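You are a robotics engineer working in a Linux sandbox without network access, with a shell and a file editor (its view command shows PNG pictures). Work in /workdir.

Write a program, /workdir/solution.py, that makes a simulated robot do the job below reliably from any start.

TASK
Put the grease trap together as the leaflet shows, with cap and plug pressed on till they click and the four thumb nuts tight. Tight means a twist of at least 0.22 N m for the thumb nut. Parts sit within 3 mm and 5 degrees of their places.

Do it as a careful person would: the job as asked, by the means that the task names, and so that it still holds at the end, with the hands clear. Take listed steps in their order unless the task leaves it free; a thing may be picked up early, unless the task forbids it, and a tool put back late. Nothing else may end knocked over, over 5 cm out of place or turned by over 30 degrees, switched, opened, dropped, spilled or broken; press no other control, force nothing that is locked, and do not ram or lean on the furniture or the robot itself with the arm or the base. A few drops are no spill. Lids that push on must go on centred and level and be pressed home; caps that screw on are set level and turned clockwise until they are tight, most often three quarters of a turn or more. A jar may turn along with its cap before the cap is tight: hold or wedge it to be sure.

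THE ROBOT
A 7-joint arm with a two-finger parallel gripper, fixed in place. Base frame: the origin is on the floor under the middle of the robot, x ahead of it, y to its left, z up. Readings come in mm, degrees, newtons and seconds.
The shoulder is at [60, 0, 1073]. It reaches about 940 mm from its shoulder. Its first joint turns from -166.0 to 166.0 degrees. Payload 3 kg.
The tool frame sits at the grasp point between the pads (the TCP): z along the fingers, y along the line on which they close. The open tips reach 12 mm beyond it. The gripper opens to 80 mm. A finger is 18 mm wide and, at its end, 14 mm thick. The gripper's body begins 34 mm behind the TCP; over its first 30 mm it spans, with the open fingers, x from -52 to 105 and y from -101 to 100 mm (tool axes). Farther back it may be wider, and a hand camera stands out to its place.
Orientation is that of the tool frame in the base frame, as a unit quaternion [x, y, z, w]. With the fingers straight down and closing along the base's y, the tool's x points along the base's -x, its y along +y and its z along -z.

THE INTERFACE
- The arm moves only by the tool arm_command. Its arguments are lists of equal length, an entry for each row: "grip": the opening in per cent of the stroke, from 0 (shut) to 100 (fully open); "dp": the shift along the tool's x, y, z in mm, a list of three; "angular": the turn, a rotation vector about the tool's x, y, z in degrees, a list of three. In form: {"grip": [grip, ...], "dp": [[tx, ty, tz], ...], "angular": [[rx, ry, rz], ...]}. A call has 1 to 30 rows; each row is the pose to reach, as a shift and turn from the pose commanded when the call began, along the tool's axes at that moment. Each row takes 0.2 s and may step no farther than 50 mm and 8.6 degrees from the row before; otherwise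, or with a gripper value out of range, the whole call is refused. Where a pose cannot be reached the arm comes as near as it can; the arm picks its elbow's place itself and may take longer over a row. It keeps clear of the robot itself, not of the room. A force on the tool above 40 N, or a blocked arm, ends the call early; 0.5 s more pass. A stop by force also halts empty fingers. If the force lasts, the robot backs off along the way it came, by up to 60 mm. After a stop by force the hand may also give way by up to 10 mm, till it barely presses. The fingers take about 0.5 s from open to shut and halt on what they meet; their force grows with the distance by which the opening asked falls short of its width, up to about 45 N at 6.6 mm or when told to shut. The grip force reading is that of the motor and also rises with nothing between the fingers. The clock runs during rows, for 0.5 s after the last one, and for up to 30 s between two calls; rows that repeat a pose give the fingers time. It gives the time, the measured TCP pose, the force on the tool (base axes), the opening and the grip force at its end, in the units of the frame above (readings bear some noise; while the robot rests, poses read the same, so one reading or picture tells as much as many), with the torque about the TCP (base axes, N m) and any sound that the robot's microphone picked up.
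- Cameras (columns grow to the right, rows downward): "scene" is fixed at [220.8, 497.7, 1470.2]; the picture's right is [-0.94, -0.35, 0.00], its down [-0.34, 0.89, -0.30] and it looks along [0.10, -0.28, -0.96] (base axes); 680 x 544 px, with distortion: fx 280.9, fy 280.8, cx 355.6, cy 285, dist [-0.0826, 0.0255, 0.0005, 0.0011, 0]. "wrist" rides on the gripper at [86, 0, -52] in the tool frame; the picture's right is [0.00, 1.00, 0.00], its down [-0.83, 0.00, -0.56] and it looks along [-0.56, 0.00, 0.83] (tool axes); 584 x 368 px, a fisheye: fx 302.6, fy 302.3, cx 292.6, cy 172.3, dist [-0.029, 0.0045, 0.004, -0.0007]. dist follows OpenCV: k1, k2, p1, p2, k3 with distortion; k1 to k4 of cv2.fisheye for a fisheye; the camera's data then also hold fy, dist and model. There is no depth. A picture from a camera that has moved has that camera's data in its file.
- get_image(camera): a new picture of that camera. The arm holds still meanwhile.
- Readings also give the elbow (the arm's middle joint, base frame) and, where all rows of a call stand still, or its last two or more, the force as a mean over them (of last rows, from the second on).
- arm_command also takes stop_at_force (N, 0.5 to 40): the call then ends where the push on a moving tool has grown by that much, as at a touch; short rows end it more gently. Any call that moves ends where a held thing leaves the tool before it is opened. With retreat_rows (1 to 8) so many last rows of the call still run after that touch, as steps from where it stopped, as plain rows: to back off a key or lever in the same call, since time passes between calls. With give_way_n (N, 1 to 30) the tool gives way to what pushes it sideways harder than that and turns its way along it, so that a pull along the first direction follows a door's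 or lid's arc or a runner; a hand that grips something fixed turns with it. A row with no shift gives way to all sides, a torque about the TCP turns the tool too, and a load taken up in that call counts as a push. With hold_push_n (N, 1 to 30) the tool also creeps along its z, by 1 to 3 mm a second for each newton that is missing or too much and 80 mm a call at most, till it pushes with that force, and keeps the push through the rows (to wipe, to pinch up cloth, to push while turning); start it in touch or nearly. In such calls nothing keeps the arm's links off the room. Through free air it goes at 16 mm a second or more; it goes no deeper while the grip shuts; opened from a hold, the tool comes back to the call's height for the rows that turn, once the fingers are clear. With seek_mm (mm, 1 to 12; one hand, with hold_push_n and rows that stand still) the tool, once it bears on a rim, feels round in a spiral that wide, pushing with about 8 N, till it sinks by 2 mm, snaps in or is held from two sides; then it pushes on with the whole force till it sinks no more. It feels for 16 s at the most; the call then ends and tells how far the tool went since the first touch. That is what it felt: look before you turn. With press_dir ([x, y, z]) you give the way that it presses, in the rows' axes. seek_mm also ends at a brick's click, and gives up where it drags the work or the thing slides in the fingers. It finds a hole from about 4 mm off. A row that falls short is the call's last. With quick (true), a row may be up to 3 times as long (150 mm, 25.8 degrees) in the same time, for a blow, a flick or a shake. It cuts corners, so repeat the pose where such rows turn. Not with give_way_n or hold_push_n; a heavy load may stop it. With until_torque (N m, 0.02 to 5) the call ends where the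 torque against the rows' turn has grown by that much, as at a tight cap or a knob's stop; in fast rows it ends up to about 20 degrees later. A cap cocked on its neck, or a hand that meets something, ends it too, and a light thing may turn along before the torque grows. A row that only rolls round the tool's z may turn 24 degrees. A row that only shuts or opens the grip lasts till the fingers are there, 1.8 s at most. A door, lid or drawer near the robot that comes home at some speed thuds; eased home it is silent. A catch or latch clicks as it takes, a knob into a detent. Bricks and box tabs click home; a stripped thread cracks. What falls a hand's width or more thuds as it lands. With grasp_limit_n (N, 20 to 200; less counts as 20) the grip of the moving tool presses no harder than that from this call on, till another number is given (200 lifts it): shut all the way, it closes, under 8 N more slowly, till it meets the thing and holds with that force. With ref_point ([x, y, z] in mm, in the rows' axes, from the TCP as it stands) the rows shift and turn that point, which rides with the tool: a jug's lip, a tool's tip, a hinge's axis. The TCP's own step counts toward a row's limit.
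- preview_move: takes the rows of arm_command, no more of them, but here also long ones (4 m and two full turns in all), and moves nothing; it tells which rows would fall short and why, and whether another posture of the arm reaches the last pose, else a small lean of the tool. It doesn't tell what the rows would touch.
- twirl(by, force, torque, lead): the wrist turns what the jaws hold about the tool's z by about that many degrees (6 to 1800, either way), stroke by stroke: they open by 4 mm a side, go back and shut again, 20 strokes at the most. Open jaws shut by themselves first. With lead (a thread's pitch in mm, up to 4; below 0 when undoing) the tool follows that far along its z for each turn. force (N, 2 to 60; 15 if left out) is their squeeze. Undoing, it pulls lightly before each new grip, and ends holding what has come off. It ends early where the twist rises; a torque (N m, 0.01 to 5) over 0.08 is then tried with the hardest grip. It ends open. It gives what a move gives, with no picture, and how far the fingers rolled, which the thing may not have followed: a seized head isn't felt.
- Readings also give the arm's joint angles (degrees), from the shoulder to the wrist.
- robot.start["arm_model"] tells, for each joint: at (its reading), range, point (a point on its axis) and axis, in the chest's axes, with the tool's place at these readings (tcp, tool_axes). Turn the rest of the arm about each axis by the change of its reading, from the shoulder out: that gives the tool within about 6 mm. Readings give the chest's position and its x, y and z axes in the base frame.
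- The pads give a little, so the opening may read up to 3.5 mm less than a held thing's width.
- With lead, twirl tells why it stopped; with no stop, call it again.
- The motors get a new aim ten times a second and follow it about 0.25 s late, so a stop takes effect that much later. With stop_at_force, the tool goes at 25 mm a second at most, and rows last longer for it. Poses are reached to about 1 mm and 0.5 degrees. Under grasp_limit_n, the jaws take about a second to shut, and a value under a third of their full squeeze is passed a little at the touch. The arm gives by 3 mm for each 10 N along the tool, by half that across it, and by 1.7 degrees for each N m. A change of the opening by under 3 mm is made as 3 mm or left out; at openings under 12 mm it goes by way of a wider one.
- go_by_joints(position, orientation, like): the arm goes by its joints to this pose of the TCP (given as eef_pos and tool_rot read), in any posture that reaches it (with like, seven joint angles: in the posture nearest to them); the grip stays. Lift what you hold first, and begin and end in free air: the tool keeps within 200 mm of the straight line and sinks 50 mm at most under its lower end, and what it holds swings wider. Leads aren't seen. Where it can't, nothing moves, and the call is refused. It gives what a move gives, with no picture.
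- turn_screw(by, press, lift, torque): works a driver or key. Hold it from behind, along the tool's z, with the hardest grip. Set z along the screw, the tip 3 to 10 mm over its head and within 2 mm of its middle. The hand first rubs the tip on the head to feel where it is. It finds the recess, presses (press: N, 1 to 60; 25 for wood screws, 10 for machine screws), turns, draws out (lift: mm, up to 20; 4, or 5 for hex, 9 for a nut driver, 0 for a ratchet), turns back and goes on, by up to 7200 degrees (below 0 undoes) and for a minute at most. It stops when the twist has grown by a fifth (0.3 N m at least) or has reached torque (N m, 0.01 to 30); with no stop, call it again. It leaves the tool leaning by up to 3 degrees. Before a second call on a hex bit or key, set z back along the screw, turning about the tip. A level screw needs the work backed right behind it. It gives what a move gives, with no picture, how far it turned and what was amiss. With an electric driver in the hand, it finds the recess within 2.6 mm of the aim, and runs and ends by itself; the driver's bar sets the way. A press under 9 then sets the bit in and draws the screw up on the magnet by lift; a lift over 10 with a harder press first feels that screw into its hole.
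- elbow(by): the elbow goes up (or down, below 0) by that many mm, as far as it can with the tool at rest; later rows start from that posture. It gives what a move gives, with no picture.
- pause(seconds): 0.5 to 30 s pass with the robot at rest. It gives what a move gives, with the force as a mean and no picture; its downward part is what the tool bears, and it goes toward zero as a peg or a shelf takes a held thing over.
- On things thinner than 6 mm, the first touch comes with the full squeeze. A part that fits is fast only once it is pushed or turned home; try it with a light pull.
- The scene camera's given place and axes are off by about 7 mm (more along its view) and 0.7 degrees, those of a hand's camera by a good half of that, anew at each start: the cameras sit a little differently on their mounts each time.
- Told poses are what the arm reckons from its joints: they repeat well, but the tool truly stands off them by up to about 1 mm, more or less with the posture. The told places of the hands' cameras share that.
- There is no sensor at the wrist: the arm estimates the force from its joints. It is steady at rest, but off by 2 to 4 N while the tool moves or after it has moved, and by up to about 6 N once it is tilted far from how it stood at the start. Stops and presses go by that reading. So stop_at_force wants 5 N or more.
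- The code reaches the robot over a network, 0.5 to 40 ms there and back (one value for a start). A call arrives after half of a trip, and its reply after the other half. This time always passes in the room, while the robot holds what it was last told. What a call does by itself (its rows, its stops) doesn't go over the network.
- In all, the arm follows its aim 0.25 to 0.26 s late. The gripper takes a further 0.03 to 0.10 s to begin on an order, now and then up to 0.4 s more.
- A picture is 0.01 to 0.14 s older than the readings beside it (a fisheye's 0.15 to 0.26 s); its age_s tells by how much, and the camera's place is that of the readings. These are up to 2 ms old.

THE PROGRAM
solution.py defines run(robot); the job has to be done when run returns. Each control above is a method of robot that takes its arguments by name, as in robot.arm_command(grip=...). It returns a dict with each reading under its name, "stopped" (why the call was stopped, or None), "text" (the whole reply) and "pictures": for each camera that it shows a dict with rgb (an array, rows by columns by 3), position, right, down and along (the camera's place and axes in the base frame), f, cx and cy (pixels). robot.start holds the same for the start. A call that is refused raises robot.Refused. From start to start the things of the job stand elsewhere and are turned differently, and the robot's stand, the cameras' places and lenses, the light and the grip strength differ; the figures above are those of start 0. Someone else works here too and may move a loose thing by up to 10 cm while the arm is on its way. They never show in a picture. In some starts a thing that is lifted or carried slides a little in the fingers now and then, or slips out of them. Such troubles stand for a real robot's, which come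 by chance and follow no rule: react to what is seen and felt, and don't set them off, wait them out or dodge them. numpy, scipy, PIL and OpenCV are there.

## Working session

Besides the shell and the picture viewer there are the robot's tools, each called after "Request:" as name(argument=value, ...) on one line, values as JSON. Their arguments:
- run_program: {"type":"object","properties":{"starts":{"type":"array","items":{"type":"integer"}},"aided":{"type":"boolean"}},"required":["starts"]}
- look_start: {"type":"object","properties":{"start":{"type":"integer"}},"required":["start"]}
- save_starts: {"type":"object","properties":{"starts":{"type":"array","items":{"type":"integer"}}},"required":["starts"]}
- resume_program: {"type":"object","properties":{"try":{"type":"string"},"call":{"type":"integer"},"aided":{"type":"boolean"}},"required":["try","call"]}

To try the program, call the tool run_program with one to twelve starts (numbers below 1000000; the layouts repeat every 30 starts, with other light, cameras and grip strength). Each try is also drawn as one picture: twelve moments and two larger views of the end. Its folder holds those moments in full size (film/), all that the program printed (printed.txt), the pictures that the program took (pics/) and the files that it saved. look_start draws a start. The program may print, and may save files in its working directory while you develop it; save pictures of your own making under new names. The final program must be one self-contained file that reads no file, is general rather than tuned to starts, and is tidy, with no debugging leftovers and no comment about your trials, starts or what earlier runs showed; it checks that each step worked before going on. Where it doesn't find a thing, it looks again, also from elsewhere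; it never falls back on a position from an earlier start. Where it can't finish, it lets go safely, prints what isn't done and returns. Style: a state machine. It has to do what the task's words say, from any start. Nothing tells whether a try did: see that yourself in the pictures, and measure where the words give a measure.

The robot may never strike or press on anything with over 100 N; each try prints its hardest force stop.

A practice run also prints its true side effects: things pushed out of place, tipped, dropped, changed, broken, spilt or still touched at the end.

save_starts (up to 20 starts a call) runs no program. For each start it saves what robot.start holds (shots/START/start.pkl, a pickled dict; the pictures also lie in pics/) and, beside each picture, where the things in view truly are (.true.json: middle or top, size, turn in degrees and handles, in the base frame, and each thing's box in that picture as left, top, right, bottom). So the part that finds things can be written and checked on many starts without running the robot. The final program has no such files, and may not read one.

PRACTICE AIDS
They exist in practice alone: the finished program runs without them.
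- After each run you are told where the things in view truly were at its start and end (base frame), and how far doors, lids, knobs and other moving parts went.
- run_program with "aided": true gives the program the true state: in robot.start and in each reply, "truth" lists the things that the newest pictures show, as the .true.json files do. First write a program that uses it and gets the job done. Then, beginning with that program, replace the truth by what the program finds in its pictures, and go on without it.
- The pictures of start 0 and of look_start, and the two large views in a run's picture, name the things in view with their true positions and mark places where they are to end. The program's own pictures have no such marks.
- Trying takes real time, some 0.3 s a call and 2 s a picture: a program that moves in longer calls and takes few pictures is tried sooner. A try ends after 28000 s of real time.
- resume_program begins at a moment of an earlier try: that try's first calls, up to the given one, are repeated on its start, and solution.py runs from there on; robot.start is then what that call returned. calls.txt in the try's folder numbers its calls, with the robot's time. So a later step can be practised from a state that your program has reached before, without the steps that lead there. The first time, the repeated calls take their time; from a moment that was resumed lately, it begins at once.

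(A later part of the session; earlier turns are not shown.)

```bash
cd /workdir; ls; wc -l src/*.py; cat src/f_job.py
```

```text
dev
final.py
pics
runs
shots
solution.py
src
start0
tmp
    84 src/a_base.py
   296 src/b_view.py
   341 src/c_find.py
   163 src/d_arm.py
   549 src/e_plan.py
   586 src/f_job.py
  2019 total

# ---------------------------------------------------------------- the job

AWKWARD = 8.0                # a washer that would cost more to take is towed to a better place first


class Stuck(Exception):
    """The job can't be taken any further."""


def viewpoints(point, height, back):
    """Poses from which the hand's camera has a point in view, each from another side."""
    poses = []
    for spin in (0, 90, -60, 45, 135, -30, 180):
        ahead = yawed(azimuth(point) + spin)[:, 0]
        pose = drawn_in((at_height(point - back * ahead, height), hand_axes(bearing(ahead))), WRIST_FAR - 10)
        if in_reach(pose) and apart(pose[0], SHOULDER) > 280 and (point - pose[0]) @ ahead > back - 40:
            poses.append(pose)
    return poses or [from_polar([azimuth(point), 300, height, 180, 0, 0])]


class Job:
    """A state machine: each state is a method that does its share and returns the next state."""

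    def __init__(self, robot):
        self.robot, self.arm, self.bench = robot, Arm(robot), Bench()
        self.mount = np.zeros(6)
        self.steps = []              # what is still to do
        self.tries = Counter()
        self.views = []              # the pictures in which the trap, and later the part at hand, was measured
        self.grasp = None
        self.held = None             # the part's pose in the tool's frame, while it is in the hand
        self.yaws = None             # the held part's turns about its seat

    def run(self):
        state = self.survey
        try:
            while state:
                state = self.advance(state)
        except (Stuck, self.robot.Refused) as trouble:
            self.give_up(trouble)

    def advance(self, state):
        try:
            return state()
        except Slipped:
            return self.lost

    @property
    def step(self):
        return self.steps[0]

    @property
    def kind(self):
        return self.steps[0].kind

    def attempt(self, what, limit):
        """Counts the attempts at something within the present step, up to a limit."""
        key = what, *self.steps[:1]
        self.tries[key] += 1
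        if self.tries[key] > limit:
            raise Stuck(f"{limit} attempts to {what} have failed")
        return self.tries[key]

    # ---- moving and looking

    def safe_height(self):
        return OVER_ALL + max(15.0, np.linalg.norm(self.held[0]) if self.held else 0.0)

    def travel(self, pose, exactly=True):
        """Goes to a pose, passing over all that stands on the bench."""
        for extra in (0, 0, 50):
            stopped = self.arm.travel(pose, self.safe_height() + extra)
            if (stopped or not self.held) and self.arm.straighten(self.safe_height() + 55):
                stopped = self.arm.travel(pose, self.safe_height() + extra)
            if not stopped or (stopped == SHORT and not exactly):
                return
        raise Stuck("the arm's way is blocked")

    def look(self):
        picture = self.robot.get_image(camera="wrist")["pictures"]["wrist"]
        return View(picture, self.arm.pose[0], self.arm.opening, self.mount)

    def look_at(self, point, variant=0, height=1040.0, back=70.0):
        poses = viewpoints(point, max(height, self.safe_height()), back)
        poses = [pose for pose in poses if not self.bench.hides(carry(pose, CAMERA_PLACE), point)] or poses
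        self.travel(poses[variant % len(poses)], exactly=False)
        return self.hide_held(self.look())

    def hide_held(self, view):
        if self.held:
            view.hide(carry(compose(view.tool, self.held), corners(*self.kind.extent + [[-3], [3]])))
        return view

    def track_trap(self, view):
        """Corrects the trap's pose from a picture; False if that doesn't show it where it was."""
        edges, rise = (rim_edges, 0.0) if self.bench.wanted(LID) else (lid_edges, LID_Z)
        fit = Fit([view], edges, shifted(self.bench.trap, UP * rise), (2, 2, 0, 0, 0, 0.7), (5, 3, 2))
        if fit.support > 0.6 and fit.shown > 0.12:
            self.bench.trap = shifted(fit.pose, -UP * rise)
            return True
        return False

    def locate_trap(self):
        """Looks at the trap from above, and follows it if it has been moved."""
        for variant in range(6):
            old = self.bench.trap
            view = self.look_at(old[0], variant, 1060.0 + 40 * (variant > 0))
            kind, z = (TRAP, TABLE) if self.bench.wanted(LID) else (LID, TABLE + LID_Z)
            for (place, axes), score in sightings(kind, view, z, 0.0 if self.steps else 6.0):
                if score > 0.6 and apart(place, old[0]) < 170:
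                    self.bench.trap = standing(*place[:2], wrap(bearing(axes[:, 0]), bearing(old[1][:, 0]) - 90, 180))
                    if not self.steps:
                        return
                    break
            if self.track_trap(view) and apart(self.bench.trap[0], old[0]) < 5:
                return
        raise Stuck("the trap isn't to be seen")

    def measure(self, thing):
        """Looks at a loose thing from two sides; False if it isn't there."""
        self.views = [self.look_at(thing.middle, 2 * thing.visits + side) for side in (0, 1)]
        for view in self.views:
            self.bench.note(view)
        return thing.confirm(self.views, thing.kind in self.bench.astray) and thing in self.bench.things

    def measure_held(self, view):
        """Corrects the part's pose in the hand from a picture; False if it has slid too far to tell."""
        expected = compose(view.tool, self.held)
        if self.kind in (CAP, PLUG, WASHER, NUT):
            fit = Fit([view], hub_edges if self.kind is NUT else self.kind.edges, expected, (3, 1, 0, 0, 0, 0), (8, 5, 2.5))
            return fit.support > 0.35 and -1.2 < fit.change[0] < 3.2 and abs(fit.change[1]) < 2.5
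        freedom = (4, 4, 4, 3, 3, 3) if self.kind is LID or self.grasp.roll else (4, 1, 4, 1, 4, 1)
        for tip, sag in [(t, s) for s in (0, 6) for t in (0, 4, -4, 9, -9)]:
            guess = compose(view.tool, compose((np.array([0.0, 0.0, sag]), turn([0, tip, 0])), self.held))
            fit = Fit([view], self.kind.edges, guess, freedom, (10, 6, 4, 2.5))
            if fit.support > 0.68:
                self.held = compose(inverse(view.tool), fit.pose)
                return True
        return False

    def shows_seated(self, view, step):
        target = step.target(self.bench.trap)
        fit = fit_part(step.kind, [view], target, 1.0, 3.0)
        return fit.support > (0.3 if step.kind in PLATES else 0.48) and np.linalg.norm(fit.pose[0] - target[0]) < 3.5

    def in_place(self, step):
        """Whether a picture from one of several sides shows a step's part on its seat."""
        for variant in range(3):
            view = self.look_at(step.target(self.bench.trap)[0], variant, 1010.0, 30.0)
            if step.kind is not LID and not self.track_trap(view):
                self.locate_trap()
            elif self.shows_seated(view, step):
                return True
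        return False

    def over_seat(self):
        return compose(self.arm.pose, self.held)[0][2] - TABLE - self.step.seat[2]

    def let_go(self):
        if self.held:
            self.bench.last_foot = compose(self.arm.pose, self.held)[0]
        self.arm.least_opening, self.held, self.yaws = 0.0, None, None
        self.arm.send([self.arm.pose])
        self.arm.grip(self.kind.width + JAW_PLAY)

    def rise(self, by):
        self.arm.line(drawn_in(shifted(self.arm.aim, UP * by)), 10)

    def withdraw(self, grasp):
        self.arm.along([pose for pose in grasp.way_out() if pose[0][2] > self.arm.aim[0][2]] or [self.arm.aim], 20)

    # ---- states: getting to know the bench

    def survey(self):
        """Looks round for the trap's rim, from farther out if the near views leave a doubt."""
        least = 0.85 - 0.1 * self.attempt("find the trap", 3)
        self.views, seen = [], []
        for angle, radius in [(a, 370) for a in (100, 70, 40, 10, -20)] + [(a, 560) for a in (-10, 20, 50, 80)]:
            self.travel(from_polar([angle, radius, 1080, 0, 0, 0]), exactly=False)
            self.views.append(self.look())
            seen += sightings(TRAP, self.views[-1], TABLE, 6.0)
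            pose, score = max(seen, key=lambda sighting: sighting[1], default=(None, 0.0))
            if len(self.views) >= 5 and score > least:
                self.bench.trap = standing(*pose[0][:2], bearing(pose[1][:, 0]))
                return self.calibrate
        return self.survey

    def calibrate(self):
        """Finds the camera's error and the trap's pose together, from views all round the empty trap."""
        self.attempt("measure the trap", 4)
        centre, views = self.bench.trap[0], []
        for spin, back, height in ((90, 60, 1060), (-90, 60, 1060), (0, 60, 1060), (0, 0, 965)):
            ahead = yawed(azimuth(centre) + spin)[:, 0]
            pose = at_height(centre - back * ahead, height), hand_axes(bearing(ahead))
            self.travel(drawn_in(pose, WRIST_FAR - 4), exactly=False)
            views.append(self.look())
        rough = Fit(views, rim_edges, self.bench.trap, (9, 9, 0, 0, 0, 3), (14, 9, 6, 4, 3), np.zeros(6))
        ends = [spun(rough.pose, angle) for angle in (0, 180)]
        socket = ring(20.7, [SOCKET[2]], SOCKET)
        blue = [np.mean([np.nan_to_num(view.read("is blue", carry(end, socket)[None])) for view in views]) for end in ends]
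        fit = Fit(views, empty_trap_edges, ends[np.argmax(blue)], (9, 9, 0, 0, 0, 3), (10, 6, 4, 3, 2), np.zeros(6))
        if np.ptp(blue) < 0.15 or min(map(fit.support_in, views)) < 0.5:
            with suppress(Stuck):
                self.locate_trap()
                return self.calibrate
            return self.survey
        self.mount, self.bench.trap = fit.change[6:], fit.pose
        for view in self.views + views[:3]:
            view.remount(self.mount)
            self.bench.note(view)
        self.steps = leaflet(self.bench.trap)
        return self.find

    def search(self):
        """Looks over the bench, place by place, till a new part of the wanted kind shows, upright or not."""
        bench, variant = self.bench, self.attempt("search for it", 3) - 1
        bench.astray.add(self.kind)
        places = [from_polar([azimuth(bench.trap[0]) + a, r, TABLE, 0, 0, 0])[0] for r in (400, 620, 800) for a in (-50, -25, 0, 22, 44)]
        places += list(carry(bench.trap, [(0, 0, LID_Z), (210, 0, 0), (-210, 0, 0), (0, 160, 0), (0, -160, 0)]))
        while places:
            places.sort(key=lambda place: apart(place, self.arm.pose[0]))
            bench.note(self.look_at(places.pop(0), variant))
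            if any(thing.belief > SURE and not thing.visits for thing in bench.ranked(self.kind)):
                return self.find
        for thing in bench.things:
            thing.visits = 0
        return self.find

    def gather(self):
        """While the pipe is still loose: has it tow out any washer that lies too far behind the trap for the hand."""
        bench = self.bench
        if self.attempt("gather the washers", 4) == 1:
            for side in (-100, 100):
                bench.note(self.look_at(bench.trap[0] + yawed(azimuth(bench.trap[0])) @ [180, side, 0]))
        for washer in bench.found(WASHER) if self.tries["gather the washers", self.step] < 4 else []:
            far = apart(washer.middle, SHOULDER) > 760
            if far and self.measure(washer) and awkwardness(bench, washer) > AWKWARD:
                self.steps.insert(0, Step(PIPE, tuple(carry(inverse(bench.trap), washer.pose[0] + 3 * UP)), tows=washer))
                break
        return self.bring if self.held else self.find

    # ---- states: fetching a part

    def find(self):
        """Picks one of the wanted parts, those on the lid first and fallen ones last, and plans how to take it."""
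        fresh = [thing for thing in self.bench.ranked(self.kind) if thing.visits < 4]
        things = [thing for thing in fresh[:self.bench.wanted(self.kind)] if thing.belief > SURE]
        if not things and (not fresh or self.attempt("follow a faint sighting", 18) % 6 == 1):
            return self.search
        self.attempt("find it", 30)
        things = [t for t in things if t.level >= ON_LID] or [t for t in things if not t.fallen] or things or fresh[:1]
        choice = plan_grasp(self.step, self.bench, things) if len(things) > 1 else None
        thing = choice.thing if choice else things[0]
        self.grasp = plan_grasp(self.step, self.bench, [thing]) if self.measure(thing) else None
        return self.approach if self.grasp else self.find

    def approach(self):
        """Goes down to just over the part, and looks whether it is still there."""
        thing, way = self.grasp.thing, self.grasp.way_out(HOVER)
        self.arm.gap = self.kind.width + JAW_PLAY
        self.travel(way[-1], exactly=False)
        if self.arm.along(way[::-1], 12, stop_at_force=12):
            return self.back_off
        view, play = self.look(), float(tilt(thing.pose) > 0.1)
        fit = fit_part(self.kind, [view] + (self.views if self.kind in PLATES else []), thing.pose, 5.0, 2 * play, 5 * play)
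        if fit.support_in(view) < 0.5 or apart(fit.pose[0], thing.pose[0]) > 7:
            return self.back_off
        thing.pose = fit.pose
        return self.take

    def take(self):
        arm, grasp, kind = self.arm, self.grasp, self.kind
        way, skew = grasp.way_out(0.0, HOVER), np.sin(np.radians(grasp.roll))
        if arm.along(way[::-1], 4, stop_at_force=10):
            return self.back_off
        arm.grip(0.0)
        askew = abs(skew) + (0.0 if grasp.thing.fallen else np.sin(np.radians(tilt(grasp.thing.pose))))
        if not max(kind.width - 5, kind.width / 2) < arm.opening < kind.width + 2.5 + 25 * askew:
            self.let_go()
            return self.back_off
        arm.least_opening, arm.sounds = kind.width / 2, ""
        place, axes = grasp.held()
        self.held = place - (arm.pose[0] - way[0][0]) @ way[0][1] * [1, 0, 1], axes
        self.bench.taken(grasp.thing)
        # Jaws that lean sideways tilt a plate; the hand yields by as much, so that its stand stays where it is.
        give = -kind.hold * skew * (kind in PLATES) * at_height(way[0][1][:, 1], 0.0)
        way, rest = ([drawn_in(shifted(pose, give)) for pose in part] for part in (way, grasp.way_out(HOVER)))
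        if arm.along(way, 5, stop_at_force=25) not in (None, SHORT):
            return self.leave
        stopped = arm.along(rest, 25)
        return self.set_down if grasp.aside or stopped not in (None, SHORT) else self.bring

    def leave(self):
        """The part doesn't come free: lowers it again, and lets go."""
        self.arm.line(self.grasp.pose(), 3, stop_at_force=10)
        self.let_go()
        self.attempt("lift it", 3)
        self.bench.things.append(self.grasp.thing)
        return self.back_off

    def back_off(self):
        self.grasp.thing.failed.append(self.grasp.pose())
        self.bench.astray.add(self.kind)
        self.withdraw(self.grasp)
        return self.find if self.bench.possible(self.grasp.thing) else self.retake

    def set_down(self):
        """Stands the part on the bench, to take it afresh."""
        self.stand_on_bench()
        self.attempt("get a good hold of it", 8)
        self.locate_trap()
        return self.find

    def lower(self, plan):
        """Lowers the held part as planned till it touches; False if the arm doesn't get there."""
        arm, kind = self.arm, self.kind
        if kind.period:
            way = [compose(pose, compose(plan.held(), inverse(self.held))) for pose in plan.way_out()]
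        else:
            lowest = carry(compose(plan.pose(), self.held), kind.body)[:, 2].min()
            way = [shifted(pose, UP * (plan.thing.level - lowest)) for pose in plan.way_out()]
        way = [drawn_in(pose) for pose in way]
        if arm.aim[0][2] > way[-1][0][2] - 5 or apart(arm.aim[0], way[0][0]) > 100:
            self.travel(way[-1], exactly=False)
        way = [pose for pose in way[::-1] if pose[0][2] <= arm.aim[0][2] + 1] or [arm.aim]
        stopped = (arm.along(way[:-2] or [arm.aim], 12, stop_at_force=10)
                   or arm.along(way[-2:] + [shifted(way[-1], -UP * 4)], 3, stop_at_force=7))
        return stopped != SHORT or arm.pose[0][2] < way[-1][0][2] + 8

    def stand_on_bench(self):
        for _ in range(4):
            kind, plan = self.kind, plan_set_down(self.bench, self.grasp)
            plan.thing.failed.append(plan.pose())
            if self.lower(plan):
                middle = middle_of(kind, compose(self.arm.pose, self.held))
                self.let_go()
                pose = plan.thing.pose if kind.period else standing(*middle[:2], z=plan.thing.level)
                self.bench.things.append(Thing(kind, pose, 1.5))
                return self.withdraw(plan)
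        raise Stuck("there is no place to put it down")

    def lost(self):
        """The part has slipped out of the fingers: it may have fallen onto its seat, or onto the bench."""
        where = self.arm.pose[0]
        self.let_go()
        self.attempt("keep hold of it", 5)
        self.step.thread = None
        self.bench.astray.add(self.kind)
        if apart(where, self.grasp.thing.pose[0]) < 90:
            self.withdraw(self.grasp)
        self.bench.note(self.look_at(at_height(where, TABLE), height=1080.0))
        if apart(where, self.step.target(self.bench.trap)[0]) > (190 if self.kind.period else 70):
            return self.find
        return self.retake if self.step.early or self.step.tows else self.check

    def retake(self):
        """Takes hold again of a part that has stopped short of its place or askew; if it isn't there, it has fallen off."""
        count, step, bench = self.attempt("fit it", 4), self.step, self.bench
        if step.kind is not LID:
            with suppress(Stuck):
                self.locate_trap()
        target = step.target(bench.trap)
        self.views = [self.look_at(target[0], side, 1040.0, 30.0) for side in (0, 1)]
        fit = best_of(seat_fits(step.kind, self.views, target, np.arange(0, step.hover, 11)))
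        bench.astray.add(step.kind)
        for view in self.views:
            bench.note(view)
        if fit.support < 0.55:
            return self.find
        bench.things.append(Thing(step.kind, fit.pose, 1.5))
        self.grasp = plan_grasp(step, bench, bench.things[-1:])
        if self.grasp and step.kind.lobes and count == 2:    # only on the bench does it show whether it is upside down
            self.grasp.aside = True
        return self.approach if self.grasp else self.find

    # ---- states: fitting a part

    def hand(self, over):
        return hand_at(self.step, self.bench.trap, self.held, self.yaws[0], over)

    def can_place(self):
        cost, self.yaws = plan_placing(self.step, self.bench, self.held, None if self.yaws is None else self.yaws[0])
        return cost < 100

    def bring(self):
        """Holds the part over its seat, and looks at how it sits in the hand and where the trap is."""
        if not self.can_place():
            return self.set_down
        self.travel(drawn_in(self.hand(self.step.hover)))
        view = self.look()
        may_retake = self.kind not in PLATES and self.tries["get a good hold of it", self.step] < 4
        if not self.measure_held(view) and may_retake:
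            return self.set_down
        if self.kind is not LID and not self.step.tows and not self.track_trap(self.hide_held(view)):
            self.locate_trap()
        if self.kind is NUT and not (self.shows_seated(view, self.washer_step()) or self.in_place(self.washer_step())):
            return self.step_back
        if not self.can_place():
            return self.set_down
        hover = drawn_in(self.hand(self.step.hover))
        if apart(hover[0], self.arm.aim[0]) > 12 or angle_between(hover, self.arm.aim) > 8:
            self.travel(hover)
        self.arm.line(hover, 4)
        return self.tow if self.step.tows else self.insert

    def washer_step(self):
        return next(step for step in self.bench.done if step.kind is WASHER and step.seat[:2] == self.step.seat[:2])

    def step_back(self):
        """The washer has left the nut's stud: puts the nut down, to fit the washer again first."""
        self.stand_on_bench()
        self.attempt("keep its washer on the stud", 3)
        self.steps.insert(0, self.washer_step())
        self.bench.done.remove(self.step)
        return self.retake

    def tow(self):
        """Feels the pipe down over the washer, and draws that along."""
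        arm, washer, start = self.arm, self.step.tows, self.hand(0.0)
        route = plan_towing(self.bench, washer, start, self.held)
        arm.line(shifted(start, UP * 14), 12, stop_at_force=10)
        for offset in [0 * UP] + [yawed(angle + 18 * r)[:, 0] * r for r in (1.8, 3.4) for angle in range(0, 360, 60)]:
            arm.along([shifted(start, offset + UP * 11), shifted(start, offset - UP)], 2, stop_at_force=6)
            if self.over_seat() < 2.5:
                arm.along([shifted(pose, offset) for pose in route], 8, stop_at_force=12)
                washer.pose = standing(*compose(arm.pose, self.held)[0][:2])
                break
            arm.line(shifted(arm.aim, UP * 5), 3)
        self.rise(30)
        self.steps.pop(0)
        self.yaws = None
        return self.gather

    def seated(self):
        """Whether the held part is down; a plate that has slid in the fingers gets there sooner than expected."""
        play = 22.0 if self.kind in PLATES else {NUT: 1.6, CAP: 3.0, PLUG: 3.0}.get(self.kind, 5.0)
        return self.over_seat() < self.step.early + play

    def push_down(self, force):
        if not self.seated():
            self.arm.line(shifted(self.arm.aim, UP * (self.step.early - 4 - self.over_seat())), 3, stop_at_force=force)

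    def insert(self):
        step, arm = self.step, self.arm
        arm.along([self.hand(step.hover - 10), self.hand(step.early - 4)], 3, stop_at_force=8)
        self.push_down(8)
        if not self.seated():
            arm.send([arm.aim] * 5, hold_push_n=8, seek_mm=4, press_dir=(-UP @ arm.aim[1]).tolist())
            self.push_down(6)
        if self.kind in PLATES and not self.seated() and self.over_seat() < 105:
            arm.grip(self.kind.width + JAW_PLAY)    # a plate that is askew in its guides comes straight when it is let go
            arm.grip(0.0)
            self.push_down(8)
        if self.kind is NUT:
            return self.screw if 4.5 < self.over_seat() < 11.5 else self.draw_out
        return self.release if self.seated() else self.draw_out

    def draw_out(self):
        self.rise(self.step.hover - self.over_seat())
        count = self.attempt("seat it", 6)
        if self.kind is LID or (self.kind not in PLATES and count % 2 == 0):
            return self.set_down
        self.locate_trap()
        return self.bring

    def release(self):
        self.let_go()
        self.rise(30)
        return self.press if self.kind in PRESSED else self.check

    def press(self):
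        """Pushes the part home with the finger tips, harder each time; a cap or a plug has to click."""
        arm, gap = self.arm, 14.0 if self.kind is PIPE else 0.0
        home = plan_press(self.step, self.bench, gap)
        above = drawn_in(shifted(home, UP * (self.step.early + 10)))
        pushes = (lambda: arm.along([shifted(home, -UP * 14)], 1.2, stop_at_force=30),
                  lambda: arm.send([arm.aim] * 15, hold_push_n=30),
                  lambda: arm.send([shifted(home, -UP * 18)] * 2))
        arm.gap = gap
        self.travel(above)
        for push in pushes:
            arm.along([shifted(home, UP * (self.step.early + 3))], 4, stop_at_force=10)
            push()
            down = arm.pose[0][2] - home[0][2] < 2.5
            arm.line(above, 8)
            if down and (self.kind is PIPE or "snap" in arm.sounds or "click" in arm.sounds):
                return self.check
        return self.retake

    def check(self):
        """Looks whether the part is in its place; the nuts are come back to till all have passed their inspection."""
        step, bench = self.step, self.bench
        if not self.in_place(step):
            return self.tighten if step.thread else self.retake
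        self.steps.pop(0)
        bench.done += [] if step in bench.done else [step]
        if step.thread:
            step.thread.offset = np.clip(step.thread.foot - step.target(bench.trap)[0], -2.5, 2.5)
            self.steps += [other for other in bench.done if other.thread and other not in self.steps]
        return self.go_on

    def go_on(self):
        for thing in self.bench.things:
            thing.visits = 0
        if not self.steps:
            return self.finish
        if self.step.thread:
            return self.inspect if self.step.thread.tight else self.tighten
        return self.gather if self.kind is PIPE else self.find

    # ---- states: the nuts

    def screw(self):
        """Runs the nut down loosely. None is tightened before all hold their washers, which the strain can throw off."""
        step, (place, axes) = self.step, self.step.target(self.bench.trap)
        step.thread, step.grasp = Thread(self.arm, self.held, bearing(axes[:, 0]) + self.yaws, place[2]), self.grasp
        return self.release if step.thread.run_down(LOOSE_RUN) else self.unscrew

    def grip_nut(self):
        """Takes hold again of a nut on its stud; False if it isn't to be seen there, or the jaws don't get round it."""
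        arm, nut = self.arm, self.step.thread
        self.attempt("turn it", 12)
        if not self.in_place(self.step):
            return False
        arm.gap = NUT.width + JAW_PLAY
        nut.foot, nut.angle = at_height(self.step.target(self.bench.trap)[0] + nut.offset, nut.foot[2]), nut.first
        self.travel(drawn_in(shifted(nut.hand(nut.first), UP * 30)))
        if not arm.line(nut.hand(nut.first), 4, stop_at_force=10):
            arm.grip(0.0)
        return abs(arm.opening - NUT.width) < 5

    def tighten(self):
        """One round makes all the nuts snug, the next makes them tight."""
        turned = self.grip_nut() and self.step.thread.turn_on()
        self.let_go()
        self.rise(30)
        return self.check if turned else self.tighten

    def inspect(self):
        """Looks under a tight nut from three sides: a washer that has been thrown up hides the foot of its hub."""
        for variant in range(3):
            view = self.look_at(self.step.target(self.bench.trap)[0], variant, 980.0, 80.0)
            self.track_trap(view)
            fit = Fit([view], hub_edges, self.step.target(self.bench.trap), (1.5, 1.5, 1, 0, 0, 0), (4, 2.5))
            if fit.shown > 0.8 and fit.support < 0.7:
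                self.attempt("get its washer to lie under it", 3)
                return self.unscrew
        self.steps.pop(0)
        return self.go_on

    def unscrew(self):
        """Takes a nut off its stud again, so that it can be set on afresh."""
        step, nut = self.step, self.step.thread
        if not self.held and not self.grip_nut():
            self.let_go()
            self.rise(30)
            return self.unscrew
        if not nut.undo():
            self.let_go()
            raise Stuck("a nut doesn't come off its stud")
        self.held, self.grasp, self.arm.least_opening, step.thread = nut.held, step.grasp, NUT.width / 2, None
        self.bench.done = [other for other in self.bench.done if other is not step]
        return self.draw_out

    # ---- states: the end

    def finish(self):
        self.clear_hand()
        print("The grease trap is together.")

    def clear_hand(self):
        self.rise(max(1080 - self.arm.aim[0][2], 0.0))

    def give_up(self, trouble):
        with suppress(Stuck, Slipped, self.robot.Refused):
            if self.held:
                self.stand_on_bench()
        self.arm.grip(min(self.arm.opening + JAW_PLAY, STROKE))
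        self.clear_hand()
        left = [("tighten and check the " if step.thread else "fit the ") + step.kind.name for step in self.steps if not step.tows]
        print(f"Not finished: {trouble}. Still to do: {', '.join(left) or 'everything'}.")


def run(robot):
    Job(robot).run()
```

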